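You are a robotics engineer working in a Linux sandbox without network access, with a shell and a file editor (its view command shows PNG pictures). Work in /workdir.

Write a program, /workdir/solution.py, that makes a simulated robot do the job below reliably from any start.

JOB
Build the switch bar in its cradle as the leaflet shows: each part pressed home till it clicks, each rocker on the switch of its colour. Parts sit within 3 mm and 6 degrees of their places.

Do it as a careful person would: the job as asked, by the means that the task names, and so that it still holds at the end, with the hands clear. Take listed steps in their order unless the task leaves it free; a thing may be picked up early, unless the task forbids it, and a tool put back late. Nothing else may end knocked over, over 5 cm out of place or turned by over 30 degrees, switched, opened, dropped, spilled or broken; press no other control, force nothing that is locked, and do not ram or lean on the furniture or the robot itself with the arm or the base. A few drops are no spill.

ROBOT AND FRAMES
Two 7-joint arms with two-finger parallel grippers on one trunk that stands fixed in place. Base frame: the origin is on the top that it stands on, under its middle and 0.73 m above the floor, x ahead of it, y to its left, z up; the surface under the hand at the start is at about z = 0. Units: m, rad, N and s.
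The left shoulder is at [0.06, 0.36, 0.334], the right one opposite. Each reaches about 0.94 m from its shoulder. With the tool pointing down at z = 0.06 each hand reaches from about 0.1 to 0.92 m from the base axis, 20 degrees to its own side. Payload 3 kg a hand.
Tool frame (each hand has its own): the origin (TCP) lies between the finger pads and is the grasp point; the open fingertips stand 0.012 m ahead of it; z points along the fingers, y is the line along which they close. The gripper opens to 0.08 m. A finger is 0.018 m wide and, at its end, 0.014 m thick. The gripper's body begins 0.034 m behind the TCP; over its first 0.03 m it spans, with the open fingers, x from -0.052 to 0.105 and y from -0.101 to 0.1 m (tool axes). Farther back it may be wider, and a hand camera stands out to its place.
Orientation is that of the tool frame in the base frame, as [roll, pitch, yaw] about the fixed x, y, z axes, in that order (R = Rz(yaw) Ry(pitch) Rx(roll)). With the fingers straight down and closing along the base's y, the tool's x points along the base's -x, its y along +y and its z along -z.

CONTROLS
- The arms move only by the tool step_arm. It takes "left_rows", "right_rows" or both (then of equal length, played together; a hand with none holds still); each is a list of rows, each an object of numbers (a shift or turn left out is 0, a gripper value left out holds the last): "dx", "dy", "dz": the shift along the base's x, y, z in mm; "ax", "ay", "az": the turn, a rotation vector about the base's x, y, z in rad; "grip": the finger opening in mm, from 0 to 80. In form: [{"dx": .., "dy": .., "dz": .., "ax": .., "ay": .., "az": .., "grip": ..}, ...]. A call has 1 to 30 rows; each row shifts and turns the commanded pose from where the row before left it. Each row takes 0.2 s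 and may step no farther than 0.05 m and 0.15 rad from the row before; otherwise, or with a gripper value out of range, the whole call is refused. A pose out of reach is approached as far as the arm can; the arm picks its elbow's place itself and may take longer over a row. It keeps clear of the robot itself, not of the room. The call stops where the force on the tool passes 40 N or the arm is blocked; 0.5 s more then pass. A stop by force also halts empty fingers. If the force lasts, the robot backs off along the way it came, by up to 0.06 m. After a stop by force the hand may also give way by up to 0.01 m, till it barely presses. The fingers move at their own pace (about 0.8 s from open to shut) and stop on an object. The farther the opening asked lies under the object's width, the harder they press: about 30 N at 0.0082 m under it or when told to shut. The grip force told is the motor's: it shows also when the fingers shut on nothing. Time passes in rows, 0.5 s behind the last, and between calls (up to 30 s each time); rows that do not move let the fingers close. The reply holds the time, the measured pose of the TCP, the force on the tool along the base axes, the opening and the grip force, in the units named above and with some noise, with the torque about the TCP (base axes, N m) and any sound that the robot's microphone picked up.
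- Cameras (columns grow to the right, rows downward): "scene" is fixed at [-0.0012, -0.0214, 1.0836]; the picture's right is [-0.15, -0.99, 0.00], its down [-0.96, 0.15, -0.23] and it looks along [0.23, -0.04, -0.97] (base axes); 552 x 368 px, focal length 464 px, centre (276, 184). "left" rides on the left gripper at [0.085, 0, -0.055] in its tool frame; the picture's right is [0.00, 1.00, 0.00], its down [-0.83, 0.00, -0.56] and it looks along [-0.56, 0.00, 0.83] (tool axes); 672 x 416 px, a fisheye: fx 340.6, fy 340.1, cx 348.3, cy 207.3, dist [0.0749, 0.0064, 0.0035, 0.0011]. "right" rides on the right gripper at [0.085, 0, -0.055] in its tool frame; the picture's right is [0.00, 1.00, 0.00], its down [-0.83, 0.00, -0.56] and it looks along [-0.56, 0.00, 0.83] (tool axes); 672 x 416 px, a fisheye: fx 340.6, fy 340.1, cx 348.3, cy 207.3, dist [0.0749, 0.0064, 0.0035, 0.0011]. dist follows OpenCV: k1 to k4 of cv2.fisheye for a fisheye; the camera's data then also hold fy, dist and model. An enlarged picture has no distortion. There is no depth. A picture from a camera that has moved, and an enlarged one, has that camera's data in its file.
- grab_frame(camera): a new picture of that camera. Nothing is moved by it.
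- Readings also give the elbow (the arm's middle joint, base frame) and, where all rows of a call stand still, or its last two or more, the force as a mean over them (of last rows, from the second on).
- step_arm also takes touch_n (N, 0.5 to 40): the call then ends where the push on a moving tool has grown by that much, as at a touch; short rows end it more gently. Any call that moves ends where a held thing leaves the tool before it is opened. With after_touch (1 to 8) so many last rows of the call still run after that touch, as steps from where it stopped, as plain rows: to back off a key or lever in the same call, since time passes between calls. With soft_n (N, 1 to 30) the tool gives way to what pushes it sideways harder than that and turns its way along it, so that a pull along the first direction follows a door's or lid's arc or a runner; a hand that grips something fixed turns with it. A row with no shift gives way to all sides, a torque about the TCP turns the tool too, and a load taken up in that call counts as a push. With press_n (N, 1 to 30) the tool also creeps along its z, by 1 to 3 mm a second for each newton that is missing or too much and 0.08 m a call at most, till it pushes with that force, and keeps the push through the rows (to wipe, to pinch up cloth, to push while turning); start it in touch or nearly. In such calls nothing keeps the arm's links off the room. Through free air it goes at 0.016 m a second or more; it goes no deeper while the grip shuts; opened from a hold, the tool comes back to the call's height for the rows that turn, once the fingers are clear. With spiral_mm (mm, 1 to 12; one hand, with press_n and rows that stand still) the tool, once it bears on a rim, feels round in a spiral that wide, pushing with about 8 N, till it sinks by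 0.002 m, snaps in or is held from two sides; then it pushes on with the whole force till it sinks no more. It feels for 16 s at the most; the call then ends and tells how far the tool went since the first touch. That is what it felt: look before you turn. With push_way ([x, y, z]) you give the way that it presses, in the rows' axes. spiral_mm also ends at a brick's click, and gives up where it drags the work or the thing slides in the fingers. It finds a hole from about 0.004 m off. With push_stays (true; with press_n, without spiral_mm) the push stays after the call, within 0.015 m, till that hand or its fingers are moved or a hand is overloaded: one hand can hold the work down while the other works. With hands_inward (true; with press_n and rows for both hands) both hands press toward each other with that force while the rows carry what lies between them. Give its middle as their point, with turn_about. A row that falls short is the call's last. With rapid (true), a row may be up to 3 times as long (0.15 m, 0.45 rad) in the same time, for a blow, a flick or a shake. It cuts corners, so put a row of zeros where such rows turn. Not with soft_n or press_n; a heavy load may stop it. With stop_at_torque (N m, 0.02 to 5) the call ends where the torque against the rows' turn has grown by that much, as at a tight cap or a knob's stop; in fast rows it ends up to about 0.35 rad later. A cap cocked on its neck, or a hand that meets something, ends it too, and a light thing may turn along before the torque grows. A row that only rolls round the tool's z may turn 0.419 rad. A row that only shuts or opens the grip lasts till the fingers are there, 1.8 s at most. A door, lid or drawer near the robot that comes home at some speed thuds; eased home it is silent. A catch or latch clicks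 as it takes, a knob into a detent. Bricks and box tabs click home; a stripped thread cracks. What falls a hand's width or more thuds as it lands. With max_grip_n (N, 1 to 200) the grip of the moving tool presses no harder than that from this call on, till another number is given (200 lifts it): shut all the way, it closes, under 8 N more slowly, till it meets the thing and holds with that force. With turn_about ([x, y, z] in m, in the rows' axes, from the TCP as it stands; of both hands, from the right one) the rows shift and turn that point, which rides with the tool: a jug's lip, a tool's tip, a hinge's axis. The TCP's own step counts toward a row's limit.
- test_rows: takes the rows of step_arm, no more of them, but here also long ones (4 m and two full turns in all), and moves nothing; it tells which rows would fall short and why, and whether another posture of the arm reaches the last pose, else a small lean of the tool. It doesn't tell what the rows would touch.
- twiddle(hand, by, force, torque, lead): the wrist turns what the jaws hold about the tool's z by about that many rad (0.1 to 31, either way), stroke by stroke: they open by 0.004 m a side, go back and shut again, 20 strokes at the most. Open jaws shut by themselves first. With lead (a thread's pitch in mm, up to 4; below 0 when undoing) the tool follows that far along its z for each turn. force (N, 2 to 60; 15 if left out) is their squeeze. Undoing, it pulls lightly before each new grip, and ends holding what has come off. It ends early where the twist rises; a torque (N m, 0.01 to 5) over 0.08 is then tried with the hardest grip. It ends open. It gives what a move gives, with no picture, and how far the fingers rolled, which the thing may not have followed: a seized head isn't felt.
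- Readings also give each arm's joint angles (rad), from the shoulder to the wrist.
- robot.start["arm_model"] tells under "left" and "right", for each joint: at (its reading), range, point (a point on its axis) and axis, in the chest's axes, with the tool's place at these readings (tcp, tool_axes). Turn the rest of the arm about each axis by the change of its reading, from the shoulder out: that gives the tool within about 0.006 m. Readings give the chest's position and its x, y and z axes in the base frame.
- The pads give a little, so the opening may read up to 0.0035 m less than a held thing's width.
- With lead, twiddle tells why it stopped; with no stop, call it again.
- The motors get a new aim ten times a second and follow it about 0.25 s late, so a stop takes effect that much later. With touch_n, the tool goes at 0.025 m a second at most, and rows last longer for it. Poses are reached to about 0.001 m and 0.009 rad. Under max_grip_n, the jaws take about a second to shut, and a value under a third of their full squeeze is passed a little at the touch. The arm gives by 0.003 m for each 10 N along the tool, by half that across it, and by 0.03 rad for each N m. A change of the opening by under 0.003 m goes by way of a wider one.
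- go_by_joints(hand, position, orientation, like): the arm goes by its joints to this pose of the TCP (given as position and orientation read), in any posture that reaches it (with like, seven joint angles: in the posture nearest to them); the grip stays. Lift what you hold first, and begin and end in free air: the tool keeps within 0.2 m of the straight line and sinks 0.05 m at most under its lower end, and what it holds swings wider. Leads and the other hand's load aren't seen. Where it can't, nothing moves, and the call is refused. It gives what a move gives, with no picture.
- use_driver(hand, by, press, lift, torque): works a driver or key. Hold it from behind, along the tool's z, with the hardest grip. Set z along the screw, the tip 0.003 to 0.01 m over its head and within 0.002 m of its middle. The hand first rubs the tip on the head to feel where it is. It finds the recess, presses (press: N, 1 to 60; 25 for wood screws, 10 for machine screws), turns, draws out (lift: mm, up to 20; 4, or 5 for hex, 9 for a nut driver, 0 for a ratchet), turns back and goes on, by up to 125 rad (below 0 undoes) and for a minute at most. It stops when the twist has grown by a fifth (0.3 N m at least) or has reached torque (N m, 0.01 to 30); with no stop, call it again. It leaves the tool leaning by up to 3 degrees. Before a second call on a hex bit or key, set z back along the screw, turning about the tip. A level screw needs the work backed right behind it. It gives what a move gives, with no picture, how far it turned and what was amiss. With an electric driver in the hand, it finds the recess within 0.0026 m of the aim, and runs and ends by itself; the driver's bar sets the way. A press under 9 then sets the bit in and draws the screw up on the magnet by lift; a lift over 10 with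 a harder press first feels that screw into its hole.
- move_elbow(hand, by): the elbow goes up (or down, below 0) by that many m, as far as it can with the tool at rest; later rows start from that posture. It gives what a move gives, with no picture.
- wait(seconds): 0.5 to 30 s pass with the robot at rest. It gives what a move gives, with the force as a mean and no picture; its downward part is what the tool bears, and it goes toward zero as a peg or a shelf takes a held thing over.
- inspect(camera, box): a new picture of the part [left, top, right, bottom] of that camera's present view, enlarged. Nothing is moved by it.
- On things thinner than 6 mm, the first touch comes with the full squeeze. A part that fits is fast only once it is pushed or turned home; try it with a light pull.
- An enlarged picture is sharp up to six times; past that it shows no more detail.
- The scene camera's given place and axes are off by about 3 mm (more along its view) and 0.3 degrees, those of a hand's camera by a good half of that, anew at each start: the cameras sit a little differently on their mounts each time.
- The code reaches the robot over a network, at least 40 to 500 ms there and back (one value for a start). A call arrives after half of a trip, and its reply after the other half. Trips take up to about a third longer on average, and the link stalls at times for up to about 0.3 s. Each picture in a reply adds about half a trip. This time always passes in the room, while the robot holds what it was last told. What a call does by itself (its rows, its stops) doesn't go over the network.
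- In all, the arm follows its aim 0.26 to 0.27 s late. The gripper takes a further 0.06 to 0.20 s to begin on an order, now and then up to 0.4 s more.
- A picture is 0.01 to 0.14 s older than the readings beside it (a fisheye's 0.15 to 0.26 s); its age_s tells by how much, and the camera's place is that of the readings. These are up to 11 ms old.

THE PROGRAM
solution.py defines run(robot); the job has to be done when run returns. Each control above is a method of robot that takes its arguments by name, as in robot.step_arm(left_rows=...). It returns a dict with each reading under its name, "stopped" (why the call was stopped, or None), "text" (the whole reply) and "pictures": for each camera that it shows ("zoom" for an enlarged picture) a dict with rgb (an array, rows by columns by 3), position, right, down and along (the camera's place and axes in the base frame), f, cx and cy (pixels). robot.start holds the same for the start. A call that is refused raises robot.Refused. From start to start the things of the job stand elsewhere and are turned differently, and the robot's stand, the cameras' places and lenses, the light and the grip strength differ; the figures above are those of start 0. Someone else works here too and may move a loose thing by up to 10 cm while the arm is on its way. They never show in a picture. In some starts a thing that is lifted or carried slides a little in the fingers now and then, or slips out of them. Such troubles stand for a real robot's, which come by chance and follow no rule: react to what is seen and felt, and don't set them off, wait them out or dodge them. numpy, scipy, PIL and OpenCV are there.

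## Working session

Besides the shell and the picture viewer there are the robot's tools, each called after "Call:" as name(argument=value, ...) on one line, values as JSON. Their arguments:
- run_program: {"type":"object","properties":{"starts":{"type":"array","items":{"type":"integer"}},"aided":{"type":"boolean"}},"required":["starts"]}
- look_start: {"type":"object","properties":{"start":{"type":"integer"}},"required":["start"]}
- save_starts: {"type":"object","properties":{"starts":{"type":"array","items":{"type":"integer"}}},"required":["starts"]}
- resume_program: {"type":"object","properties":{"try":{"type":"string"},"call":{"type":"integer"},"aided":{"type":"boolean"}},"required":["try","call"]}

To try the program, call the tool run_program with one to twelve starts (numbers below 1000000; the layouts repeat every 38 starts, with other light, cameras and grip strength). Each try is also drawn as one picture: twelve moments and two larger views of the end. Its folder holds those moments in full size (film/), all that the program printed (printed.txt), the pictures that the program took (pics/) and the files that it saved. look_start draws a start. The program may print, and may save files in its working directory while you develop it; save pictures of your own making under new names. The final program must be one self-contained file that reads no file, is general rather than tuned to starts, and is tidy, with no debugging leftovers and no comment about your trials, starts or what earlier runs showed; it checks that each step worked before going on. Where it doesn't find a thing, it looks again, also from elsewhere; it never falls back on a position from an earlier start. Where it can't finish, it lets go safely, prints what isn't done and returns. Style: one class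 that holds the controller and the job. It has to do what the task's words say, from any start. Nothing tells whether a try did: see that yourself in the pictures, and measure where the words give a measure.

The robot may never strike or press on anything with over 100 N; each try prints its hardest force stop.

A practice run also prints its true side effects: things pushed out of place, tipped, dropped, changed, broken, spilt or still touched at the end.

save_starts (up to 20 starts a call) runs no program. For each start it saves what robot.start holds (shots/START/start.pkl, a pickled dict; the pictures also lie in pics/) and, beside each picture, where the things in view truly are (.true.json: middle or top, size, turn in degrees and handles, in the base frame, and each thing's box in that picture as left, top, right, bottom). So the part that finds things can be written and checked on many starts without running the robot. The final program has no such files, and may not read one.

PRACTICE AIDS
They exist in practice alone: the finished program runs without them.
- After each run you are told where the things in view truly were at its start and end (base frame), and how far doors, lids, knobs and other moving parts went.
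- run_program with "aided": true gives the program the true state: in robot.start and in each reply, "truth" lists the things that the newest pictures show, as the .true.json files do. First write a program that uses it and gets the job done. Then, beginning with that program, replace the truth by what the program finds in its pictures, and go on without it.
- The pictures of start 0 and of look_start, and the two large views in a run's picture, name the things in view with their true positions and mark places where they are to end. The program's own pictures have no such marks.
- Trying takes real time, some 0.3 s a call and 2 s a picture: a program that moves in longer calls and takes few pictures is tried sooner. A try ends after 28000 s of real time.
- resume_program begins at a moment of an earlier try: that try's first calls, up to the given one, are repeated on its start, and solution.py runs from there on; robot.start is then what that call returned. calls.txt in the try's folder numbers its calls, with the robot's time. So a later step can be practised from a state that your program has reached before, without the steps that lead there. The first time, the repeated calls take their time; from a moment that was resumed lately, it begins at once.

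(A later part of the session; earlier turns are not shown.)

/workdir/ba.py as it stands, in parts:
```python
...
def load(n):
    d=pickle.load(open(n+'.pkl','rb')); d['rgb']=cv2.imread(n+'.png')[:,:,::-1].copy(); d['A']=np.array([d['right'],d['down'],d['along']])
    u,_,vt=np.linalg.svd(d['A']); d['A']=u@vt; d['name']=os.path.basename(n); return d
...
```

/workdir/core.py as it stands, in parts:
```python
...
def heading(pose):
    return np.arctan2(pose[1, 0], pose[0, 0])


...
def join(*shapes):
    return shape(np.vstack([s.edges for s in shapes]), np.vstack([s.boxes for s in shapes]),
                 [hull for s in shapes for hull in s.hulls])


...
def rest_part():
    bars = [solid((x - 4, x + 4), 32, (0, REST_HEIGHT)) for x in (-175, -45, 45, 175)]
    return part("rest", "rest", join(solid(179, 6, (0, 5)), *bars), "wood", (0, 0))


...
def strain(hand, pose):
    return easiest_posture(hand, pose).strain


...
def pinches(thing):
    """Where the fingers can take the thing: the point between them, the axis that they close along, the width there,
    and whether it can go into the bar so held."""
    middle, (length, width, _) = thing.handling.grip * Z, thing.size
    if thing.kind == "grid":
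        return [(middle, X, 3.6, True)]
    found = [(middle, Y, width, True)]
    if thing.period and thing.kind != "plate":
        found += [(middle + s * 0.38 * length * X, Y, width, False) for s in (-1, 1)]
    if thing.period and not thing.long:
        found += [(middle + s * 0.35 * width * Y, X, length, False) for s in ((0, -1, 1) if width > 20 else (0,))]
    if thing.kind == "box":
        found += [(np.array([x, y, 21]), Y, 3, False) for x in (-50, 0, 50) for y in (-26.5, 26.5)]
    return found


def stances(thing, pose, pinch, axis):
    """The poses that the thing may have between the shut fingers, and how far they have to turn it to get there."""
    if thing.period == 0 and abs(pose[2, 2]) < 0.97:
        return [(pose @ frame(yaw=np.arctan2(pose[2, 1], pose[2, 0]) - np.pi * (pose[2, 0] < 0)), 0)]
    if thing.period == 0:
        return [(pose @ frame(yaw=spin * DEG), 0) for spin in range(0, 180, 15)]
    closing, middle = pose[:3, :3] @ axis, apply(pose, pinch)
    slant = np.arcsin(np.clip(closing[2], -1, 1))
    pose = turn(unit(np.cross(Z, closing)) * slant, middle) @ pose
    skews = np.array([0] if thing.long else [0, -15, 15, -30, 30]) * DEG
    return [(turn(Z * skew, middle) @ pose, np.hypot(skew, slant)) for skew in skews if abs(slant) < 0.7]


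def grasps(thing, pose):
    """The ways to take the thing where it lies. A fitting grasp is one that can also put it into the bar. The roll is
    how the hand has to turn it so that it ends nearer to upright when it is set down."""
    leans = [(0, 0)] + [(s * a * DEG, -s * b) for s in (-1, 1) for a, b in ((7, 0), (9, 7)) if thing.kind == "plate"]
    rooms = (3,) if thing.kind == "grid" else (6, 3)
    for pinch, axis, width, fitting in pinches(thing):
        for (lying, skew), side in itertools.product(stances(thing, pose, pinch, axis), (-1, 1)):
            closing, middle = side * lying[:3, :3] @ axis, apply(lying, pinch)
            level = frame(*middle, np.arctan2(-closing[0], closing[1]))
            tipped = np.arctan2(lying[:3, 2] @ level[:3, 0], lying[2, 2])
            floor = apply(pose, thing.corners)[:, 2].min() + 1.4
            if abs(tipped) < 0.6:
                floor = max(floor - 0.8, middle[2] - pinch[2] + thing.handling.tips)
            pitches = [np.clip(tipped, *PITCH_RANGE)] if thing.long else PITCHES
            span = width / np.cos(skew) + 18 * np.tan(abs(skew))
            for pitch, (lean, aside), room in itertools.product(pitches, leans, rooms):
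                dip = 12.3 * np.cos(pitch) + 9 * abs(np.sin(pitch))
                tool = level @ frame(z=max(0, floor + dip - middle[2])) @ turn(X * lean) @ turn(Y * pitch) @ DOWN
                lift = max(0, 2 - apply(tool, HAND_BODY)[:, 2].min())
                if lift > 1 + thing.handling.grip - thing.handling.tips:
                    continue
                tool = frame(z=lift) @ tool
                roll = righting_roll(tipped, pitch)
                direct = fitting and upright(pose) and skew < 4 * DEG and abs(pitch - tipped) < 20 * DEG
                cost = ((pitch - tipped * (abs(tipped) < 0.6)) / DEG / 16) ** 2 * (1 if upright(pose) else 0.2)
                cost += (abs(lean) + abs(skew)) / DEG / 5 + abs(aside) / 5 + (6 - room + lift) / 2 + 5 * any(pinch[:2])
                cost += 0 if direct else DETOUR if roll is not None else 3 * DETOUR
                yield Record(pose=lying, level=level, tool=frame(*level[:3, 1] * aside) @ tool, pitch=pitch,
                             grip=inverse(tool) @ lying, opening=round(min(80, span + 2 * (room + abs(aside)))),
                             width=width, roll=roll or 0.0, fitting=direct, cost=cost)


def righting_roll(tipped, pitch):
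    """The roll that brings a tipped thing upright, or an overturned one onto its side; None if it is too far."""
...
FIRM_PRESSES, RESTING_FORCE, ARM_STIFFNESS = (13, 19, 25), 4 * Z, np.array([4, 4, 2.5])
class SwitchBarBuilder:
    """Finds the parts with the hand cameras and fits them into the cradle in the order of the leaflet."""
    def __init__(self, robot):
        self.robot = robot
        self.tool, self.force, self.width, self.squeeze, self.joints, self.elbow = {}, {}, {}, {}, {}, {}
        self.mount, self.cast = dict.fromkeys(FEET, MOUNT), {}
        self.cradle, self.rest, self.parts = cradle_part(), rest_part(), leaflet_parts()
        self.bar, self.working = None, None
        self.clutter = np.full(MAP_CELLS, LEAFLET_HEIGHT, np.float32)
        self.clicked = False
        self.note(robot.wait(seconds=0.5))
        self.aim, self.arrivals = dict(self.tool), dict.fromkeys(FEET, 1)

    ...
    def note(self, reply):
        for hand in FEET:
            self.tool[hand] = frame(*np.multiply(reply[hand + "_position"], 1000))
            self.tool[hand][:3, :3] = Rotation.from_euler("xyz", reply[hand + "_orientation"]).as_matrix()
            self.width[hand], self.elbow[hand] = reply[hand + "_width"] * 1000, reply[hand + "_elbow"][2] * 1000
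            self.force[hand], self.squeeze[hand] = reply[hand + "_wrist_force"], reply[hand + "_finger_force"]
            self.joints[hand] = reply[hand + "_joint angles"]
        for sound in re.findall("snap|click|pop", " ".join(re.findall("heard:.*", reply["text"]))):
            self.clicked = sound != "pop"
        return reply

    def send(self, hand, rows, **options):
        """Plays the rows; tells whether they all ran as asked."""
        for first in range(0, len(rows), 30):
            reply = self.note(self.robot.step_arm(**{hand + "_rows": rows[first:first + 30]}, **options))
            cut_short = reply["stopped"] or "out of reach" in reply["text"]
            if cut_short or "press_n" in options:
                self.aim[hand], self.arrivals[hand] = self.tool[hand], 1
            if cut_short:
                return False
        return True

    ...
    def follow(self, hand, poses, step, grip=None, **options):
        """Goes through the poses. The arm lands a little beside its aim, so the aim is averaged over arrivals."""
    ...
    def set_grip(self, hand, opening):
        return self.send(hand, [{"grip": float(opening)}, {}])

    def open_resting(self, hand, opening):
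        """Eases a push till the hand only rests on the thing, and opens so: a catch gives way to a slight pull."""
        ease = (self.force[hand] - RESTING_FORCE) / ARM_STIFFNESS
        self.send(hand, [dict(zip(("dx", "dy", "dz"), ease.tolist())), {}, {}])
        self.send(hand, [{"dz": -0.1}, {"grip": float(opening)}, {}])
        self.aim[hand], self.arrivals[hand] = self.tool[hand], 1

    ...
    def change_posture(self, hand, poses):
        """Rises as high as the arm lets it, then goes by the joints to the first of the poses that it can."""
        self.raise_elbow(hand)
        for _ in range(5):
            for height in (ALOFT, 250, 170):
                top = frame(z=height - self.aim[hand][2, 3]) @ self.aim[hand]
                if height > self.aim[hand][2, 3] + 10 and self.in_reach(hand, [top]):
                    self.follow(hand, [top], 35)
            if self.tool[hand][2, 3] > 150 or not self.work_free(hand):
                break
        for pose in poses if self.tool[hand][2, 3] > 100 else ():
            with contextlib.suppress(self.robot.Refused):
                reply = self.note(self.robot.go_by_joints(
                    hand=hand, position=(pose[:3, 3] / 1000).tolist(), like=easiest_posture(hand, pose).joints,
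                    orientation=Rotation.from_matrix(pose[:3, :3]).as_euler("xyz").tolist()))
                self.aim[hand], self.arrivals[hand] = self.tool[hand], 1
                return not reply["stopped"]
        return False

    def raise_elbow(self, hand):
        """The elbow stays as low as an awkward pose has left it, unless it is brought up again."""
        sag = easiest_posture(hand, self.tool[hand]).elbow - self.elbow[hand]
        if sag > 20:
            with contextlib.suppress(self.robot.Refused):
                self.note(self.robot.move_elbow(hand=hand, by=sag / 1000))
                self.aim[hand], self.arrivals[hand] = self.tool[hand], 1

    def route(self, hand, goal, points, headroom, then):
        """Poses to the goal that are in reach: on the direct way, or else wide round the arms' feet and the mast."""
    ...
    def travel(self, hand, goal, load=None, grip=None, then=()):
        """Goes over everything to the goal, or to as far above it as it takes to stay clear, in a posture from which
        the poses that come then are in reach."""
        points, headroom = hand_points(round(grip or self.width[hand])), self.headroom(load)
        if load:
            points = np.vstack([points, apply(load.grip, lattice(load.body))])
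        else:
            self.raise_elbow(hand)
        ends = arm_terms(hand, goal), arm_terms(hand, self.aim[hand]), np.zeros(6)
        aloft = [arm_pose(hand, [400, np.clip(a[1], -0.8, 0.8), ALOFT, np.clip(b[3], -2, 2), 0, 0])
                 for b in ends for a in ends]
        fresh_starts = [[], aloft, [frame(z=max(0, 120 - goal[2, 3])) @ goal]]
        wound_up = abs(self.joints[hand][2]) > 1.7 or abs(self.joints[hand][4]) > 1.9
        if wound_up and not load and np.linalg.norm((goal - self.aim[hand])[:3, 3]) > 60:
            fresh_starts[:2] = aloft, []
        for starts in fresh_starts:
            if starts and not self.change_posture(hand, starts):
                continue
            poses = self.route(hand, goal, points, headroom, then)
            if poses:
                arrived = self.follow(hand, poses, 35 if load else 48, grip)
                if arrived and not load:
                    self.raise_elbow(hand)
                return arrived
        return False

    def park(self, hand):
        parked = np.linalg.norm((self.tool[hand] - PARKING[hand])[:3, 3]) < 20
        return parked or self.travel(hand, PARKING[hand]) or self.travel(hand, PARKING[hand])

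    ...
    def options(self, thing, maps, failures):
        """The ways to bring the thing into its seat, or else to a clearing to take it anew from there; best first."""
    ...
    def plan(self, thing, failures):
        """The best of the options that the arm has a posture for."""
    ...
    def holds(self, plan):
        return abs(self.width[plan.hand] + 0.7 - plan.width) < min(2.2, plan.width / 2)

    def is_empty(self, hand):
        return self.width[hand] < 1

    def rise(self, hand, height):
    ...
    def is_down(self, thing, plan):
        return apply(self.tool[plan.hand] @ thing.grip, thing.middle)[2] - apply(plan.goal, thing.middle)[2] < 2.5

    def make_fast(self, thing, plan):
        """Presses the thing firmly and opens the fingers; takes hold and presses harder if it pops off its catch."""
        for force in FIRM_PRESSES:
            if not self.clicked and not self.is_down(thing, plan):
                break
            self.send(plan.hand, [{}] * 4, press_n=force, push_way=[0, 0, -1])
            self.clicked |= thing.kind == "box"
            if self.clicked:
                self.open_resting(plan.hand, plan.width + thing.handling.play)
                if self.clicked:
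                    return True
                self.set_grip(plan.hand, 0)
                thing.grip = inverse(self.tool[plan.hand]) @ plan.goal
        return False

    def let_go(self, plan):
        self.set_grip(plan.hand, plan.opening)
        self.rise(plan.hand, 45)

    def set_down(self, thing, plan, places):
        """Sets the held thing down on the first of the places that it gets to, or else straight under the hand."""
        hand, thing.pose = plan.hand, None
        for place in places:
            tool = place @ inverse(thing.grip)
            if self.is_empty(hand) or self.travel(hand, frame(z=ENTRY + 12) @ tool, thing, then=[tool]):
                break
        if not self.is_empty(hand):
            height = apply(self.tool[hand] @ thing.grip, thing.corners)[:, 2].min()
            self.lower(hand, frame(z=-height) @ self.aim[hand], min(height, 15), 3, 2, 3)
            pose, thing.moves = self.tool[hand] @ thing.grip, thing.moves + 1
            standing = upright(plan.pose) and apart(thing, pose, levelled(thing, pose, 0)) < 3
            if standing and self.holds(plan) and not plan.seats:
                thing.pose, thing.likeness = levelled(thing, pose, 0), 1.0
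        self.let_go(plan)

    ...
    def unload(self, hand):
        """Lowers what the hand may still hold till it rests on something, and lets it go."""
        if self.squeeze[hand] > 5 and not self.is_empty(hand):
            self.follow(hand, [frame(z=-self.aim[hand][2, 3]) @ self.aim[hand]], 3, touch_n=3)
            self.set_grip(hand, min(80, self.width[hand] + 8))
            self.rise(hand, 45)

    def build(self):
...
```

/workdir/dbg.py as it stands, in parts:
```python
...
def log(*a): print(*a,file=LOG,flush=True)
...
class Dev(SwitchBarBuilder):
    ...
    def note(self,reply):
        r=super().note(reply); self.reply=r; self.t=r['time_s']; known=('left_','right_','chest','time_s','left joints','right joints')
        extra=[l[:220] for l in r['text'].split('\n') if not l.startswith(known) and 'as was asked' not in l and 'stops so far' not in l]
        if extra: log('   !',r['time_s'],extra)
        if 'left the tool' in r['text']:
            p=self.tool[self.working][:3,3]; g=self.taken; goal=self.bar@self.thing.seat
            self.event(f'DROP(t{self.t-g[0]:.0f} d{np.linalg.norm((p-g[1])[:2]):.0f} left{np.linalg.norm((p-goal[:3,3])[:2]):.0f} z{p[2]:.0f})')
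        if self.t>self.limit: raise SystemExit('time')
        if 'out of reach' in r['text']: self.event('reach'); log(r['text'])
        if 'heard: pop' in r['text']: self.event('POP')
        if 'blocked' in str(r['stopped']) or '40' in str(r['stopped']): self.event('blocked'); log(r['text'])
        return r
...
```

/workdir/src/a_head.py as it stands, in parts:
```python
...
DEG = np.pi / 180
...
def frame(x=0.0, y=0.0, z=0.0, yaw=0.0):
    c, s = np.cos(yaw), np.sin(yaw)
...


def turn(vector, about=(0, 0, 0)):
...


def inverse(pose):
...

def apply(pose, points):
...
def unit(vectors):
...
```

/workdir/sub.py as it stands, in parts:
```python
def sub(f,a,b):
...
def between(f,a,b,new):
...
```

View /workdir/v/a.png

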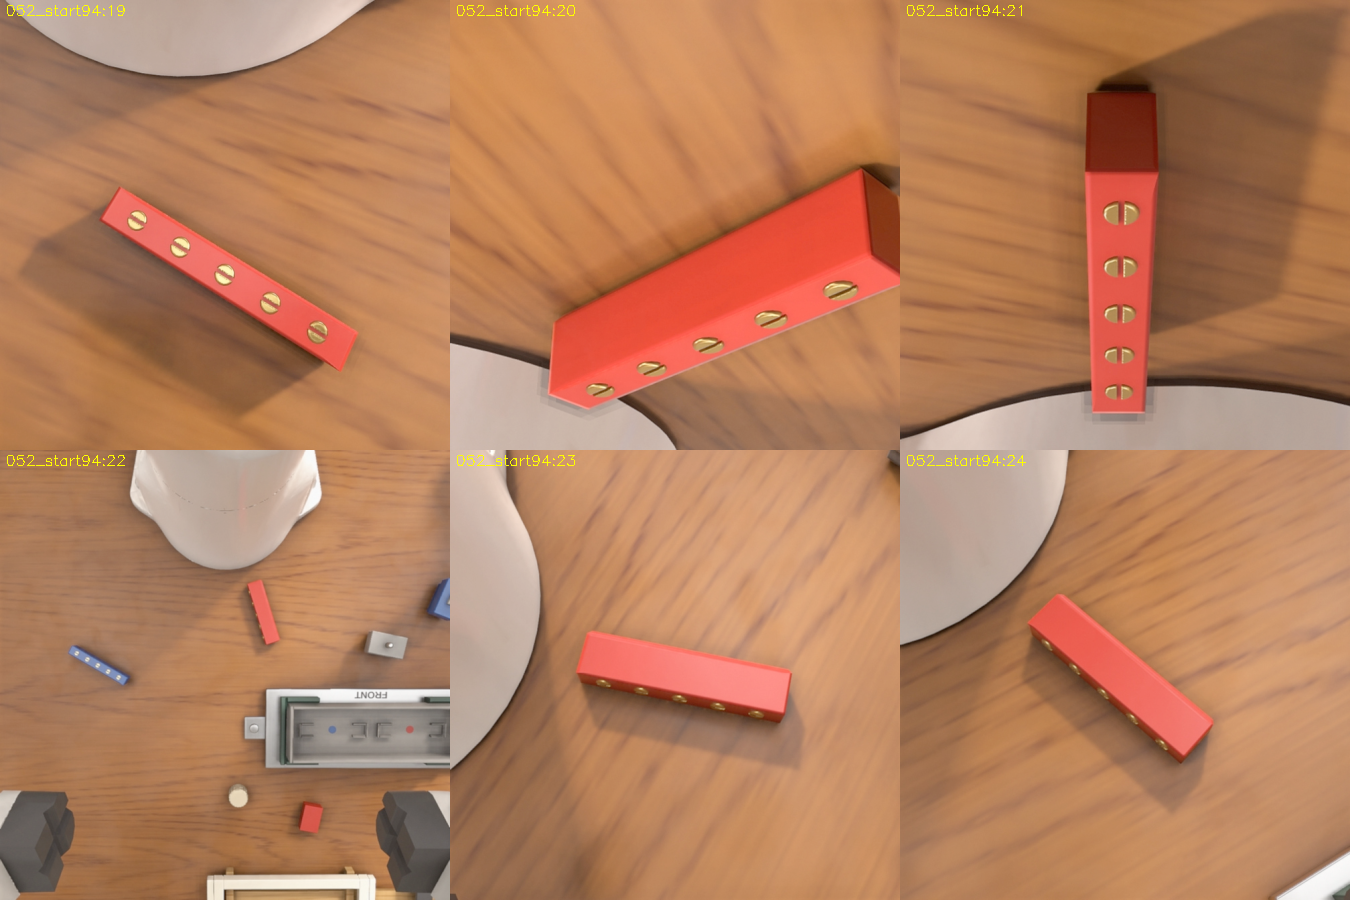

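```bash
cd /workdir; grep -v "head pan" runs/052_start94/log.txt | cut -c1-400 | sed -n '/== red strip/,$p' | awk '/^   test/{n++; next} {if(n) print "   (" n " tests)"; n=0; print}' | grep -v "^left_\|^right_\|^chest\|^time_s" ; ls -d runs/*start18 runs/*start56 runs/*start94; for r in runs/*start18 runs/*start56; do echo $r; grep -v "head pan" $r/log.txt 2>/dev/null| sed -n '/== red strip/,/== blue strip/p' | grep -v "^   test" | grep "plan\|take\|EVENT\|hover" | cut -c1-200; done
```

```text
== red strip t 158.5
   (117 tests)
 plan t=183.5 left seats=False cost 110 strain 36 pitch 55 roll 0 w64 open 80 at [ 170.4 -307.9    0. ] tests 119 cpu 7
  ## EVENT reloc
 hover v19 True [ 0.4 -0.3  0.   0.   0.   0.1]
 take False w 79.9 [ 35.1  -0.4 -24.5   0.2   0.1   0.1]
  ## EVENT miss
   (33 tests)
   elbow 457 -> 475 (478) 15s [1.011, 0.876, 0.246, 1.602, 0.97, 1.009, 0.841]
   elbow 615 -> 637 (641) 1s [-0.375, -0.632, -0.307, 2.573, -0.195, 1.187, 0.148]
   (163 tests)
 plan t=258.7 left seats=False cost 119 strain 46 pitch -26 roll 0 w9 open 26 at [ 170.8 -307.5    0. ] tests 197 cpu 11
  ## EVENT reloc
   (2 tests)
  ## EVENT joints
   q [0.784, -0.461, 0.016, 2.519, 0.007, 1.082, -0.618]
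 hover v20 True [ -2.8   3.6  -0.    0.    0.  -61.1]
   (6 tests)
 plan t=313.0 left seats=False cost 76 strain 21 pitch -16 roll 0 w9 open 21 at [ 166.7 -309.7    0. ] tests 7 cpu 5
  ## EVENT reloc
   ! 325.1 ['left hand out of reach, approached as far as the arm can: row 1']
  ## EVENT reach
left hand out of reach, approached as far as the arm can: row 1
   elbow 488 -> 488 (511) 1s [0.794, 0.864, 0.597, 1.712, -0.265, 0.686, -1.386]
 hover v21 True [0.2 0.5 0.  0.  0.  0. ]
 take True w 8.0 [-0.8 -0.7 -0.6 -0.2 -0.1 -0.1]
   ! 337.4 ["left hand out of reach, approached as far as the arm can: row 9 (row 9: the arm would meet the robot's body; short by 0.007 m and 0.052 rad)"]
  ## EVENT reach
left hand out of reach, approached as far as the arm can: row 9 (row 9: the arm would meet the robot's body; short by 0.007 m and 0.052 rad)
left joints allow a turn about the tool's z of: [0.0, -2.094]
   ! 347.6 ['left hand out of reach, approached as far as the arm can: row 1']
  ## EVENT reach
left hand out of reach, approached as far as the arm can: row 1
   elbow 487 -> 487 (524) 1s [0.67, 0.888, 0.749, 1.721, -0.407, 0.742, -1.295]
 examine v26 [ 174.6 -321.6    4.5] 0.71 [ 174.9 -321.5    4.6] tilt 90
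  ## EVENT tilt90
 find v26 True [ 189.  -299.9   87.1] [ 172.6 -314.4    4.6   89.2   14.    14. ]
   truth {'name': 'red terminal strip', 'centre': [0.175, -0.321, 0.005], 'size': [0.064, 0.009, 0.015], 'yaw': -162.0, 'tilt': 90, 'foot_top_z': [0.0, 0.009]}
  ## EVENT noplan
  ## EVENT FAIL
runs/011_start56
runs/031_start18
runs/032_start18
runs/034_start18
runs/052_start94
runs/031_start18
 plan t=181.9 left seats=False cost 97 strain 24 pitch -26 roll 0 w9 open 26 at [ 171.7 -307.8    0. ] tests 29 cpu 7
  ## EVENT reloc
 hover v19 True [ 0.8  0.9  0.   0.   0.  -0.3]
 take True w 8.3 [-0.8 -0.5 -1.4 -0.3  0.1  0.1]
  ## EVENT reach
 plan t=242.1 left seats=True cost 2 strain 0 pitch 0 roll 0 w9 open 21 at [200.4 -59.2   0. ] tests 1 cpu 1
 hover v22 True [-0.1  0.1  0.   0.   0.  -0.3]
 take True w 8.0 [ 0.2  0.3  0.3 -0.2  0.2  0. ]
runs/032_start18
 plan t=181.9 left seats=False cost 110 strain 37 pitch -26 roll 0 w9 open 26 at [ 170.7 -307.7   -0. ] tests 58 cpu 6
  ## EVENT reloc
 hover v19 True [ 0.2 -0.3  0.   0.   0.  -0.2]
 take True w 8.3 [-0.5  0.  -0.7  0.1  0.2  0.1]
  ## EVENT reach
  ## EVENT joints
 plan t=284.5 left seats=True cost 0 strain 0 pitch 0 roll 0 w9 open 21 at [170.3 -31.3   0. ] tests 0 cpu 0
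 hover v25 True [-0.2 -0.1 -0.   0.   0.  -0.1]
 take True w 8.3 [ 0.3 -0.6  0.4 -0.2 -0.1  0. ]
runs/034_start18
  ## EVENT joints
 plan t=264.4 left seats=False cost 111 strain 36 pitch 55 roll 0 w64 open 80 at [ 170.1 -307.3    0. ] tests 120 cpu 14
  ## EVENT reloc
 hover v25 True [-0.1 -1.1  0.   0.   0.  -0.1]
 take False w 79.8 [ 37.    0.4 -26.2   0.4   0.4  -0.3]
  ## EVENT miss
 plan t=375.7 left seats=False cost 108 strain 60 pitch 45 roll 0 w9 open 26 at [ 171.1 -307.6    0. ] tests 83 cpu 12
  ## EVENT reloc
  ## EVENT joints
 hover v26 True [ -0.    1.4   0.    0.    0.  -60.6]
 plan t=410.2 left seats=False cost 43 strain 13 pitch -16 roll 0 w9 open 21 at [ 169.8 -307.4    0. ] tests 1 cpu 9
  ## EVENT reloc
  ## EVENT joints
  ## EVENT reach
 hover v27 True [-0.1  0.2 -0.   0.   0.  -0.1]
 take True w 7.7 [-0.3 -0.1 -0.3 -0.1  0.1  0. ]
 plan t=526.7 left seats=True cost 0 strain 0 pitch 0 roll 0 w9 open 21 at [170.3 -33.4   0. ] tests 0 cpu 1
 hover v33 True [-0.1  0.   0.   0.   0.  -0. ]
 take True w 8.2 [ 0.3  0.6  1.2  0.2 -0.  -0.2]
runs/011_start56
```

```bash
cd /workdir; cat dev.py; cat t15.py; cat sub.py; cat mk.py; cat src/f_map.py
```

```text
import sys,glob,pickle,os,importlib
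def build(parts=None,out='/workdir/core.py'):
    s=''.join(open(f).read() for f in sorted(glob.glob('/workdir/src/*.py')) if parts is None or os.path.basename(f)[0] in parts)
    open(out+str(os.getpid()),'w').write(s); os.replace(out+str(os.getpid()),out)
build(out='/workdir/core.py')
from core import *
np.set_printoptions(suppress=True,precision=2,linewidth=200)
MOUNT0=np.eye(4); MOUNT0[:3,:3]=np.array([[0,1,0],[-.8271,0,-.562],[-.562,0,.8271]]).T; MOUNT0[:3,3]=[85,0,-55]
u,_,vt=np.linalg.svd(MOUNT0[:3,:3]); MOUNT0[:3,:3]=u@vt
def nudge(c): return frame(*c[:3])@turn(c[3:6])
CAL={'right':nudge(np.r_[-0.41,0.23,3.07,-np.array([0.93,2.2,3.15])/1000]),'left':nudge(np.r_[0.53,-0.93,0.01,-np.array([3.9,0.1,4.1])/1000])}
def loadv(n,cal=None,width=80):
    d=pickle.load(open(n+'.pkl','rb')); rgb=cv2.imread(n+'.png')[:,:,::-1].copy(); T=np.eye(4); T[:3,3]=d['tool'][0]*1000; T[:3,:3]=d['tool'][1]
    t=d.get('truth'); t=t['things'] if isinstance(t,dict) else t
    v=Record(gripper=gripper(width,.8),rgb=rgb,log=np.log(cv2.GaussianBlur(rgb.astype(np.float32),(0,0),.7)+8),tool=T,camera=T@MOUNT0@(np.eye(4) if cal is None else CAL[cal]),focal=d['f'],centre=np.array([d['cx']-.5,d['cy']-.5]),width=width,truth=t,name=n); v.free=unhidden(v); return v
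def draw(v,body,pose,others=(),size=None,crop=True):
    f=nearest_edges(v,body,pose,.4,others); S=2; im=cv2.resize(((v.rgb/255.)**.7*255).astype(np.uint8),None,fx=S,fy=S,interpolation=cv2.INTER_CUBIC)
    if f:
        for p,t,m in zip(f.pixels,f.target,f.merit):
            a=tuple(np.rint((p+.5)*S-.5).astype(int).tolist()); b=tuple(np.rint((t+.5)*S-.5).astype(int).tolist())
            cv2.line(im,a,b,(255,0,255)); cv2.circle(im,a,2,(0,255,0) if m>.25 else (255,255,0),-1)
        if crop:
            c=(f.pixels.min(0)+f.pixels.max(0))/2*S; r=(np.ptp(f.pixels,axis=0).max()/2*1.15+8)*S; im=cv2.getRectSubPix(im,(int(2*r),int(2*r)),tuple(c.tolist()))
    return cv2.resize(im,(size,size),interpolation=cv2.INTER_AREA) if size else im
def save(ims,cols,out='/workdir/v/a.png'):
    ims=list(ims)+[ims[0]*0]*(-len(ims)%cols); cv2.imwrite(out,np.vstack([np.hstack(ims[i:i+cols]) for i in range(0,len(ims),cols)])[:,:,::-1])
def dims(make,d0,sets,free=None,iters=4):
    """sets: list of (views,pose); fits named sizes and planar poses"""
    from scipy.optimize import least_squares
    names=list(free or d0); d=dict(d0); poses=[p for _,p in sets]
    for reach in (1.2,.8,.5,.4,.4)[-iters-1:]:
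        b=make(**d); P=[[(v,nearest_edges(v,b,p,reach)) for v in vs] for (vs,_),p in zip(sets,poses)]
        base=[[f.points-b.edges[f.index,:3] for v,f in q] for q in P]
        def res(x):
            bb=make(**{**d,**dict(zip(names,x))}); o=[]
            if len(bb.edges)!=len(b.edges): bb=b
            for k,q in enumerate(P):
                y=x[len(names)+3*k:][:3]; T=poses[k]@frame(y[0],y[1],0,y[2]/50)
                for (v,f),off in zip(q,base[k]):
                    pts=bb.edges[f.index,:3]+off*((bb.edges[f.index,12]+1e-9)/(b.edges[f.index,12]+1e-9))[:,None]
                    o.append(((project(v,apply(T,pts))-f.target)*f.across).sum(1)/f.scale*f.merit*f.weight**.5)
            return np.concatenate(o+[(x[:len(names)]-[d0[n] for n in names])*.05])
        r=least_squares(res,np.r_[[d[n] for n in names],np.zeros(3*len(sets))],loss='cauchy',f_scale=.1,diff_step=None,max_nfev=12)
        d.update(zip(names,r.x)); poses=[p@frame(y[0],y[1],0,y[2]/50) for p,y in zip(poses,r.x[len(names):].reshape(-1,3))]
    print({k:round(float(v),2) for k,v in d.items()},[np.r_[p[:2,3],heading(p)/DEG] for p in poses]); return d,poses
def lv(run,n,mount=None):
    d=pickle.load(open(f'{run}/v{n:03d}.pkl','rb')); v=Record(**d); v.rgb=cv2.imdecode(d['jpg'],1); v.log=np.log(cv2.GaussianBlur(v.rgb.astype(np.float32),(0,0),.7)+8); v.gripper=gripper(v.width,.8)
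    if mount is not None: v.camera=v.tool@mount
    v.free=unhidden(v)
    if v.cast is not None: v.maps=colour_maps(v,v.cast)
    return v
def R(s): return sorted(glob.glob(f'/workdir/runs/*_start{s}'))[-1]
def plain_view(f,hand,cast=None,fix=None,width=80):
    import json
    c=json.load(open(f[:-4]+'.json')); cam=np.eye(4); cam[:3,:3]=np.array([c['right'],c['down'],c['along']]).T; cam[:3,3]=np.array(c['position'])*1000
    u,_,vt=np.linalg.svd(cam[:3,:3]); cam[:3,:3]=u@vt; rgb=cv2.imread(f)[:,:,::-1].copy(); tool=cam@inverse(MOUNT)
    v=Record(hand=hand,rgb=rgb,tool=tool,camera=cam if fix is None else tool@fix,focal=c['f'],centre=np.array([c['cx'],c['cy']])-.5,width=width,gripper=gripper(width,.8),log=np.log(cv2.GaussianBlur(rgb.astype(np.float32),(0,0),.7)+8)); v.free=unhidden(v)
    if cast is not None: v.maps=colour_maps(v,cast)
    return v
from t5 import *
def detail(hand,pose):
    q=easiest_posture(hand,pose); pose=MIRROR[hand]@pose@MIRROR[hand]; J,L,A=postures(pose)
    if q.joints is None: return 'none'
    i=np.abs(J-q.joints).sum(1).argmin(); body=np.linalg.norm(apply(pose,hand_points(60))[:,None,:2]-POSTS,axis=2).min(0)-POST_ROOM[0]
    g=np.vstack([body,np.linalg.norm(L[i][:,None,:2]-POSTS,axis=2)-POST_ROOM[1:]]); k=np.unravel_index(g.argmin(),g.shape)
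    return f'{q.strain:.0f} q{np.array(q.joints).round(1)} gap {g.min():.0f}@{k[0]},{k[1]} body {body.min():.0f} swiv {A[i,2]:.2f}'
for a in sys.argv[1:]:
    s,n=a.split(':'); j=builder(int(s)+38); t=j.parts[int(n)]; H=j.heights(t); maps=[grown(H,m) for m in (1,3,8)]; c={'left':0,'right':0}; print(s,t.name,t.pose[:2,3])
    for o in j.options(t,maps,[]):
        c[o.hand]+=1
        if c[o.hand]<=2: print('  ',o.hand,'%.0f'%o.total,'g%.0f'%o.cost,'p%.0f'%(o.pitch/DEG),o.tool[:2,3].round(),detail(o.hand,o.tool))
        if min(c.values())>=2: break
def sub(f,a,b):
    f=f if '/' in f or f.endswith('.py') else {'a':'src/a_head.py','b':'src/b_shapes.py','c':'src/c_parts.py','d':'src/d_fit.py','e':'src/e_colour.py','f':'src/f_map.py','g':'src/g_plan.py','h':'src/h_job.py'}[f]
    s=open(f).read(); assert s.count(a)==1,(f,a,s.count(a)); open(f,'w').write(s.replace(a,b))
def between(f,a,b,new):
    f=f if '/' in f or f.endswith('.py') else {'a':'src/a_head.py','b':'src/b_shapes.py','c':'src/c_parts.py','d':'src/d_fit.py','e':'src/e_colour.py','f':'src/f_map.py','g':'src/g_plan.py','h':'src/h_job.py'}[f]
    s=open(f).read(); i=s.index(a); j=s.index(b,i+1) if b else len(s); open(f,'w').write(s[:i]+new+s[j:])
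import sys,glob
s=''.join(open(f).read() for f in sorted(glob.glob('/workdir/src/*.py')))
if len(sys.argv)>1: s+='\n\n'+''.join(open(f).read() for f in sys.argv[1:])
open('/workdir/solution.py','w').write(s); compile(s,'s','exec')


# ---------------------------------------------------------------- a map of heights, with a cell for each mm

MAP_CORNER, MAP_CELLS = np.array([-120, -700]), (900, 1400)
LOOSE_HEIGHT, LEAFLET_HEIGHT, LEAFLET_SLOPE = 30, 270, np.tan(62 * DEG)


def height_map(things):
    heights = np.zeros(MAP_CELLS, np.float32)
    for hull in sorted((apply(pose, h) for body, pose in things for h in body.hulls), key=lambda h: h[:, 2].max()):
        cells = np.rint((hull[:, :2] - MAP_CORNER)[:, ::-1] * 16).astype(np.int32)
        cv2.fillConvexPoly(heights, cv2.convexHull(cells), float(hull[:, 2].max()), shift=4)
    return heights


def heights_under(heights, points):
    cells = np.clip(np.rint(points[..., :2] - MAP_CORNER).astype(int), 0, np.array(MAP_CELLS) - 1)
    return heights[cells[..., 0], cells[..., 1]]


def overlap(heights, points, pose):
    """How far the deepest of the points lies under the map's surface."""
    world = apply(pose, points)
    return (heights_under(heights, world) - world[:, 2]).max()


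def clutter_map(views, known):
    """The heights of all that isn't bare table or a known thing. What runs on far away is taken for a leaflet."""
    seen = np.zeros(MAP_CELLS + (2,), np.uint8)
    for view in views:
        explained = grown(np.max([silhouette(view, *thing) for thing in known], 0), 4 * view.focal / view.camera[2, 3])
        layers = np.dstack([(view.maps["bare"] > 0.5) | explained, view.free]) * view.free[..., None]
        pixels = np.array([[0, 0], [0, 600], [600, 600], [600, 0]], np.float32)
        cells = np.float32(on_level(view, pixels, 0)[:, 1::-1] - MAP_CORNER[::-1])
        seen |= cv2.warpPerspective(layers, cv2.getPerspectiveTransform(pixels, cells), MAP_CELLS[::-1],
                                    flags=cv2.INTER_NEAREST)
    bare, shown = seen[..., 0], seen[..., 1]
    patches, _ = ndimage.label(1 - grown(1 - bare, 3))
    other = grown(1 - grown(np.uint8(patches == np.bincount(patches[patches > 0]).argmax()), 6), 3)
    rows = np.arange(MAP_CELLS[0])[:, None]
    since = np.maximum.accumulate(np.where(other, -1, rows))
    until = np.minimum.accumulate(np.where(other, MAP_CELLS[0], rows)[::-1])[::-1]
    leaflet = (since > 0) & (until - since > 120) & (np.take_along_axis(shown, np.minimum(since + 15, rows[-1]), 0) > 0)
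    leaflet = cv2.morphologyEx(np.uint8(leaflet), cv2.MORPH_OPEN, np.ones((1, 31), np.uint8))
    slope = np.minimum((rows - since) * LEAFLET_SLOPE, LEAFLET_HEIGHT)
    return (other * np.where(leaflet, slope, LOOSE_HEIGHT)).astype(np.float32)
```

```bash
cd /workdir; grep -v "head pan" runs/052_start94/log.txt | sed -n '/hover v21/,/examine v26/p' | cut -c1-420; awk '$2>325 && $2<375' runs/052_start94/calls.txt | tr '\n' ';'
```

```text
 hover v21 True [0.2 0.5 0.  0.  0.  0. ]
 take True w 8.0 [-0.8 -0.7 -0.6 -0.2 -0.1 -0.1]
   ! 337.4 ["left hand out of reach, approached as far as the arm can: row 9 (row 9: the arm would meet the robot's body; short by 0.007 m and 0.052 rad)"]
  ## EVENT reach
time_s: 337.4
left_position: [0.1856, -0.2185, 0.0591]
left_orientation: [3.14, 0.278, -0.309]
left_wrist_force: [-0.2, -0.1, -0.6]
left_wrist_torque: [0.01, -0.02, -0.02]
left_width: 0.0081
left_finger_force: 30.0
left_joint angles: [0.606, 0.806, 0.737, 1.909, -0.403, 0.805, -1.925]
left_elbow: [0.25, 0.1592, 0.5066]
left hand out of reach, approached as far as the arm can: row 9 (row 9: the arm would meet the robot's body; short by 0.007 m and 0.052 rad)
right_position: [0.3284, -0.6014, 0.3576]
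right_orientation: [3.137, 0.003, 2.442]
right_wrist_force: [-0.8, 0.2, -0.8]
right_wrist_torque: [-0.03, -0.01, 0.01]
right_width: 0.0798
right_finger_force: 0.0
right_joint angles: [-0.391, -0.639, -0.304, 2.581, -0.188, 1.18, 0.136]
right_elbow: [-0.0638, -0.3353, 0.6357]
left joints allow a turn about the tool's z of: [0.0, -2.094]
chest position: [-0.0, 0.0002, 0.3339]
chest axes: [[1.0, 0.0, 0.0], [0.0, 1.0, 0.0], [0.0, 0.0, 1.0]]
   ! 347.6 ['left hand out of reach, approached as far as the arm can: row 1']
  ## EVENT reach
time_s: 347.6
left_position: [0.1891, -0.2998, 0.087]
left_orientation: [-3.14, 0.286, 0.335]
left_wrist_force: [0.0, -0.5, 0.2]
left_wrist_torque: [0.03, 0.01, 0.03]
left_width: 0.0211
left_finger_force: 0.1
left_joint angles: [0.67, 0.888, 0.749, 1.721, -0.407, 0.742, -1.295]
left_elbow: [0.2479, 0.1398, 0.4869]
left hand out of reach, approached as far as the arm can: row 1
right_position: [0.3284, -0.6014, 0.3576]
right_orientation: [3.137, 0.003, 2.442]
right_wrist_force: [-0.9, 0.5, -0.4]
right_wrist_torque: [-0.02, 0.0, -0.01]
right_width: 0.0798
right_finger_force: 0.0
right_joint angles: [-0.391, -0.639, -0.304, 2.581, -0.188, 1.18, 0.136]
right_elbow: [-0.0638, -0.3353, 0.6357]
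chest position: [-0.0, 0.0002, 0.3339]
chest axes: [[1.0, 0.0, 0.0], [0.0, 1.0, 0.0], [0.0, 0.0, 1.0]]
   elbow 487 -> 487 (524) 1s [0.67, 0.888, 0.749, 1.721, -0.407, 0.742, -1.295]
 examine v26 [ 174.6 -321.6    4.5] 0.71 [ 174.9 -321.5    4.6] tilt 90
422 325.1 s move_elbow;423 325.4 s inspect;424 327.5 s step_arm;425 331.2 s step_arm;426 332.6 s step_arm;427 334.6 s step_arm;428 334.8 s test_rows;429 337.4 s step_arm;430 337.6 s test_rows;431 340.4 s step_arm;432 342.3 s step_arm;433 343.7 s step_arm;434 346.5 s step_arm;435 347.6 s move_elbow;436 347.9 s test_rows;437 354.6 s step_arm;438 359.8 s step_arm;439 360.1 s test_rows;440 363.4 s step_arm;441 363.6 s inspect;442 365.0 s test_rows;443 367.9 s step_arm;444 368.2 s inspect;445 368.6 s test_rows;446 371.0 s step_arm;447 371.2 s inspect;448 371.7 s test_rows;
```

```bash
cd /workdir; cp -r src src_052; cat > ed.py <<'EOF'
from sub import *
sub('h','''        self.clicked = False
        self.note(robot.wait''','''        self.clicked, self.stopped = False, None
        self.note(robot.wait''')
sub('h','''            self.clicked = sound != "pop"
        return reply''','''            self.clicked = sound != "pop"
        self.stopped = reply["stopped"]
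        return reply''')
sub('h','''cut_short = reply["stopped"] or "out of reach"''','''cut_short = self.stopped or "out of reach"''')
sub('h','''                reply = self.note(self.robot.go_by_joints(''','''                self.note(self.robot.go_by_joints(''')
sub('h','''return not reply["stopped"]''','''return not self.stopped''')
between('h','''        fresh_starts = [[], aloft''','''    def park(''','''        wound_up = abs(self.joints[hand][2]) > 1.7 or abs(self.joints[hand][4]) > 1.9
        unwind = wound_up and not load and np.linalg.norm((goal - self.aim[hand])[:3, 3]) > 60
        for starts in (aloft if unwind else [], [], aloft, [frame(z=max(0, 120 - goal[2, 3])) @ goal]):
            if starts and not self.change_posture(hand, starts):
                continue
            poses = self.route(hand, goal, points, headroom, then)
            if poses and self.follow(hand, poses, 35 if load else 48, grip):
                if not load:
                    self.raise_elbow(hand)
                return True
            if poses and self.stopped:
                break
        return False

''')
sub('h','''        return self.width[hand] < 1
''','''        return self.width[hand] < 1 or self.squeeze[hand] < 5
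''')
sub('h','''if self.squeeze[hand] > 5 and not self.is_empty(hand):''','''if not self.is_empty(hand):''')
between('h','''    def make_fast(''','''    def let_go(''','''    def make_fast(self, thing, plan):
        """Presses the thing firmly and opens the fingers; takes hold and presses harder if it pops off its catch."""
        hand, opening = plan.hand, plan.width + thing.handling.play
        for force in FIRM_PRESSES:
            if not self.clicked and not self.is_down(thing, plan):
                break
            self.send(hand, [{}] * 4, press_n=force, push_way=[0, 0, -1])
            self.clicked |= thing.kind == "box"
            if self.clicked:
                pressed = self.tool[hand]
                self.open_resting(hand, opening)
                if self.clicked:
                    return True
                self.follow(hand, [frame(z=z) @ pressed for z in (3, 1.5)], 2)
                self.set_grip(hand, 0)
                if not self.holds(plan):
                    self.set_grip(hand, opening)
                    break
                thing.grip = inverse(self.tool[hand]) @ plan.goal
        return False

''')
sub('g','''    middle, (length, width, _) = thing.handling.grip * Z, thing.size''','''    middle, (length, width, height) = thing.handling.grip * Z, thing.size''')
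sub('g','''for s in ((0, -1, 1) if width > 20 else (0,))]
''','''for s in ((0, -1, 1) if width > 20 else (0,))]
        found += [(thing.middle + s * 0.38 * length * X, Z, height, False) for s in ((0, -1, 1) if length > 40 else (0,))]
''')
between('g','''    slant = np.arcsin(np.clip(closing''','''def grasps(''','''    slant, across = np.arcsin(np.clip(closing[2], -1, 1)), unit(np.cross(Z, closing))
    if abs(slant) > 0.7:
        return []
    pose, corners = turn(across * slant, middle) @ pose, apply(pose, thing.corners)
    most = 0 if thing.long else np.arctan(0.6 * np.ptp(corners @ across) / np.ptp(corners @ closing))
    skews = [skew for skew in np.array([0, -15, 15, -30, 30]) * DEG if abs(skew) <= most]
    return [(turn(Z * skew, middle) @ pose, np.hypot(skew, slant)) for skew in skews]


''')
sub('g','''            tipped = np.arctan2(lying[:3, 2] @ level[:3, 0], lying[2, 2])
''','''            tipped = np.pi / 2 if axis is Z else np.arctan2(lying[:3, 2] @ level[:3, 0], lying[2, 2])
''')
sub('g','''roll = righting_roll(tipped, pitch)
''','''roll = None if axis is Z else righting_roll(tipped, pitch)
''')
EOF
python ed.py; cat src/a_head.py; cat t5.py
```

```text
"""Builds the switch bar in its cradle. Lengths are in mm and angles in rad; poses are 4 x 4 matrices."""
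import contextlib
import functools
import itertools
import re
from types import SimpleNamespace as Record

import cv2
import numpy as np
from scipy import ndimage
from scipy.optimize import least_squares, linear_sum_assignment
from scipy.spatial import ConvexHull
from scipy.spatial.transform import Rotation

X, Y, Z = np.eye(3)
DEG = np.pi / 180


# ---------------------------------------------------------------- poses

def frame(x=0.0, y=0.0, z=0.0, yaw=0.0):
    c, s = np.cos(yaw), np.sin(yaw)
    return np.array([[c, -s, 0, x], [s, c, 0, y], [0, 0, 1, z], [0, 0, 0, 1.0]])


def turn(vector, about=(0, 0, 0)):
    pose = np.eye(4)
    pose[:3, :3] = Rotation.from_rotvec(vector).as_matrix()
    pose[:3, 3] = about - pose[:3, :3] @ about
    return pose


def inverse(pose):
    return np.linalg.inv(pose)


def apply(pose, points):
    return np.asarray(points) @ pose[:3, :3].T + pose[:3, 3]


def rotation_between(a, b):
    return Rotation.from_matrix(b[:3, :3] @ a[:3, :3].T).as_rotvec()


def heading(pose):
    return np.arctan2(pose[1, 0], pose[0, 0])


def wrap(angle, period=2 * np.pi):
    return (angle + period / 2) % period - period / 2


def unit(vectors):
    return vectors / np.maximum(np.linalg.norm(vectors, axis=-1, keepdims=True), 1e-9)


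def ramp(value, zero, one):
    return np.clip((value - zero) / (one - zero), 0, 1)

from t4 import *
import time
def builder(s):
    V,c,P=scene(s); j=SwitchBarBuilder.__new__(SwitchBarBuilder); j.cradle,j.parts,j.rest=c,P,rest_part(); j.bar=c.pose; j.working=None; j.call_on=lambda h:True; j.verdict=lambda *a:""
    r=[t.pose[:2,3] for t in P if t.kind in('grid','plate')]; j.rest.pose=frame(*np.mean(r,0),0,np.arctan2(*(r[1]-r[0])[::-1]))
    j.clutter=clutter_map(V,j.known()); return j
if __name__=='__main__':
  for s in map(int,sys.argv[1:]):
    j=builder(s); o=[]; t0=time.time()
    for t in j.parts:
        p=j.plan(t,[])
        if p is None: o.append(f'{t.name} NONE {t.pose[:2,3].round()}')
        elif p.total>9: o.append(f'{t.name} {t.pose[0,3]:.0f},{t.pose[1,3]:.0f} {p.total:.0f}{"D" if p.seats else "R"}{p.hand[0]} s{strain(p.hand,p.tool):.0f} g{p.cost:.0f} p{p.pitch/DEG:.0f}')
        t.pose=j.bar@t.seat
    print(s-38,'%.0fs'%(time.time()-t0),' | '.join(o),flush=True)
```

```bash
cd /workdir; nproc; cat > t30.py <<'EOF'
from dev import *
st=pickle.load(open('runs/052_start94/state_red_strip.pkl','rb'))
j=SwitchBarBuilder.__new__(SwitchBarBuilder); j.__dict__.update(st); j.clutter=j.clutter.astype(np.float32); j.rest=rest_part(); j.working='left'
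t=j.parts[1]
def show(n=8):
    maps=j.maps(t); seen=set(); k=0
    for o in j.options(t,maps,[]):
        key=(o.hand,round(o.width),round(o.pitch/DEG),tuple(o.tool[:2,3].round()))
        if key in seen: continue
        seen.add(key); k+=1
        print('  ',o.hand,'tot %.0f g%.0f strain %.0f'%(o.total,o.cost,strain(o.hand,o.tool)),'p%.0f w%.0f roll %.0f'%(o.pitch/DEG,o.width,o.roll/DEG),o.tool[:3,3].round())
        if k>=n: break
print(t.pose[:3,3],heading(t.pose)/DEG); show()
t.pose=frame(172.6,-314.4,4.6)@turn(np.array([89.2,14,14])*DEG); print('side'); show()
EOF
python t30.py; (for s in $(seq 38 75); do echo $s; done) | xargs -P 4 -n 10 python t5.py 2>&1 | sort -n | awk 'NF>2' | cut -c1-220
```

```text
2
[ 170.38 -307.91    0.  ] 80.03099126225747
   left tot 85 g26 strain 59 p-8 w9 roll 0 [ 175. -284.   18.]
   left tot 88 g24 strain 64 p-16 w9 roll 0 [ 175. -284.   19.]
   left tot 93 g26 strain 67 p0 w9 roll 0 [ 175. -284.   17.]
   left tot 99 g23 strain 77 p26 w9 roll 0 [ 175. -284.   20.]
   left tot 102 g20 strain 81 p8 w9 roll 0 [ 175. -284.   18.]
   left tot 102 g21 strain 81 p16 w9 roll 0 [ 175. -284.   19.]
   right tot 104 g24 strain 78 p-16 w9 roll 0 [ 175. -284.   19.]
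   right tot 105 g32 strain 64 p55 w9 roll 0 [ 170. -308.   23.]
side
   left tot 77 g50 strain 27 p-8 w15 roll 0 [ 198. -314.   15.]
   left tot 89 g57 strain 27 p-26 w15 roll 0 [ 198. -314.   16.]
   left tot 91 g50 strain 41 p0 w15 roll 0 [ 198. -314.   14.]
   right tot 98 g50 strain 46 p-8 w15 roll 0 [ 198. -314.   15.]
   left tot 102 g53 strain 23 p-16 w15 roll 0 [ 198. -314.   16.]
   right tot 106 g57 strain 43 p-26 w15 roll 0 [ 198. -314.   16.]
   right tot 116 g53 strain 36 p-16 w15 roll 0 [ 198. -314.   16.]
   left tot 117 g58 strain 17 p-31 w15 roll 0 [ 198. -314.   20.]
    D=glob.glob(f'runs/0*_start{s}')[0]; V=[loadv(f'{D}/s{i}') for i in range(6)]
    V,c,P=scene(s); j=SwitchBarBuilder.__new__(SwitchBarBuilder); j.cradle,j.parts,j.rest=c,P,rest_part(); j.bar=c.pose; j.working=None; j.call_on=lambda h:True; j.verdict=lambda *a:""
    V=views(s); A=pickle.load(open(f'v/sight{s}.pkl','rb')); P=leaflet_parts(); c=cradle_part(); c.pose=A['cradle'][0][1]
    d=pickle.load(open(n+'.pkl','rb')); rgb=cv2.imread(n+'.png')[:,:,::-1].copy(); T=np.eye(4); T[:3,3]=d['tool'][0]*1000; T[:3,:3]=d['tool'][1]
    j=builder(s); o=[]; t0=time.time()
  File "/workdir/dev.py", line 13, in loadv
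  File "/workdir/t2.py", line 5, in views
  File "/workdir/t4.py", line 4, in scene
  File "/workdir/t5.py", line 4, in builder
  File "/workdir/t5.py", line 9, in <module>
0 23s pilot 224,-18 18Rl s0 g15 p0
FileNotFoundError: [Errno 2] No such file or directory: 'runs/044_start55/s0.pkl'
Traceback (most recent call last):
1 26s blue strip 176,-269 22Rl s2 g19 p-31 | blue rocker 123,-21 17Rl s0 g15 p0
3 21s second outlet 543,161 18Rl s0 g15 p-8
4 24s red strip 126,-218 25Rl s3 g21 p-16
7 26s face plate 491,-117 10Dl s0 g3 p0
9 25s blue strip 173,-198 17Rl s0 g15 p0 | lens 205,-339 15Dl s12 g1 p-16 | blue rocker 192,-51 17Rl s0 g15 p0
11 20s blue strip 259,-370 18Rl s1 g15 p-8 | dimmer 78,-11 14Dl s11 g1 p-16 | red rocker 182,-44 21Rl s1 g18 p0
12 30s red strip 88,-206 26Rl s2 g23 p-26 | dimmer 119,66 17Rr s0 g15 p0 | red rocker 172,-213 17Rl s0 g15 p-8
13 33s first outlet 164,295 31Rr s3 g27 p-36
14 30s face plate 490,-219 28Dl s0 g3 p0 | blue rocker 190,-368 35Rl s5 g29 p-31
16 33s pilot 113,205 21Rr s2 g18 p-26
21 23s blue switch 150,199 17Rr s1 g15 p-8 | blue rocker 155,-232 20Rl s3 g16 p-16
23 16s face plate 489,-119 16Dl s0 g3 p0 | red rocker 231,-115 16Rl s0 g15 p0
24 25s red switch 212,341 26Rr s1 g24 p-26
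25 21s blue strip 542,-245 18Rr s0 g15 p0 | second outlet 479,348 17Rl s0 g15 p0
26 30s blue strip 108,-40 17Rl s1 g15 p-8 | blue switch 501,305 16Rl s0 g15 p0
27 33s red switch 175,85 13Dr s0 g2 p16 | second outlet 97,78 17Rr s1 g15 p0
28 23s red switch 194,204 17Rr s0 g15 p0 | second outlet 488,166 16Rl s0 g15 p0 | blue rocker 147,-213 18Rl s1 g15 p-8
29 22s blue strip 518,-342 16Rr s0 g15 p0
30 23s dimmer 168,212 17Rr s0 g15 p-8
32 23s face plate 490,-119 28Dl s0 g3 p0
33 22s back box 101,-180 24Rl s3 g20 p0 | blue strip 350,8 21Rr s0 g18 p-16
34 18s face plate 490,-118 16Dl s0 g3 p0
35 39s pilot 169,277 32Rr s6 g24 p-16 | second outlet 236,59 21Rr s0 g18 p0
36 66s pilot 71,239 53Rl s12 g39 p60 | dimmer 153,287 50Rr s6 g42 p60 | second outlet 541,245 17Rl s0 g15 p-8 | blue rocker 73,35 21Rl s2 g18 p-26
37 24s blue switch 232,-86 16Rl s0 g15 p0
```

```bash
cd /workdir; python - <<'EOF'
s=open('dbg.py').read()
s=s.replace("known=('left_',","known=('head pan','left_',")
open('dbg.py','w').write(s)
EOF
cat > e7.py <<'EOF'
class Dev2(Dev):
    faked=None; pending=False
    def open_resting(self,hand,opening):
        super().open_resting(hand,opening)
        if self.faked is not self.thing and self.clicked: self.faked=self.thing; self.clicked=False; self.pending=True; log('   fake pop')
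    def send(self,hand,rows,**o):
        r=super().send(hand,rows,**o)
        if self.pending and 'press_n' in o: self.pending=False; self.clicked=True; log('   regrip w %.1f'%self.width[hand])
        return r
def run(robot):
    j=Dev2(robot)
    try: j.build()
    finally: print(' '.join(j.events)[:600])
EOF
python mk.py dbg.py e7.py; awk 'length>120' src/*.py
```

```text
        found += [(thing.middle + s * 0.38 * length * X, Z, height, False) for s in ((0, -1, 1) if length > 40 else (0,))]
```

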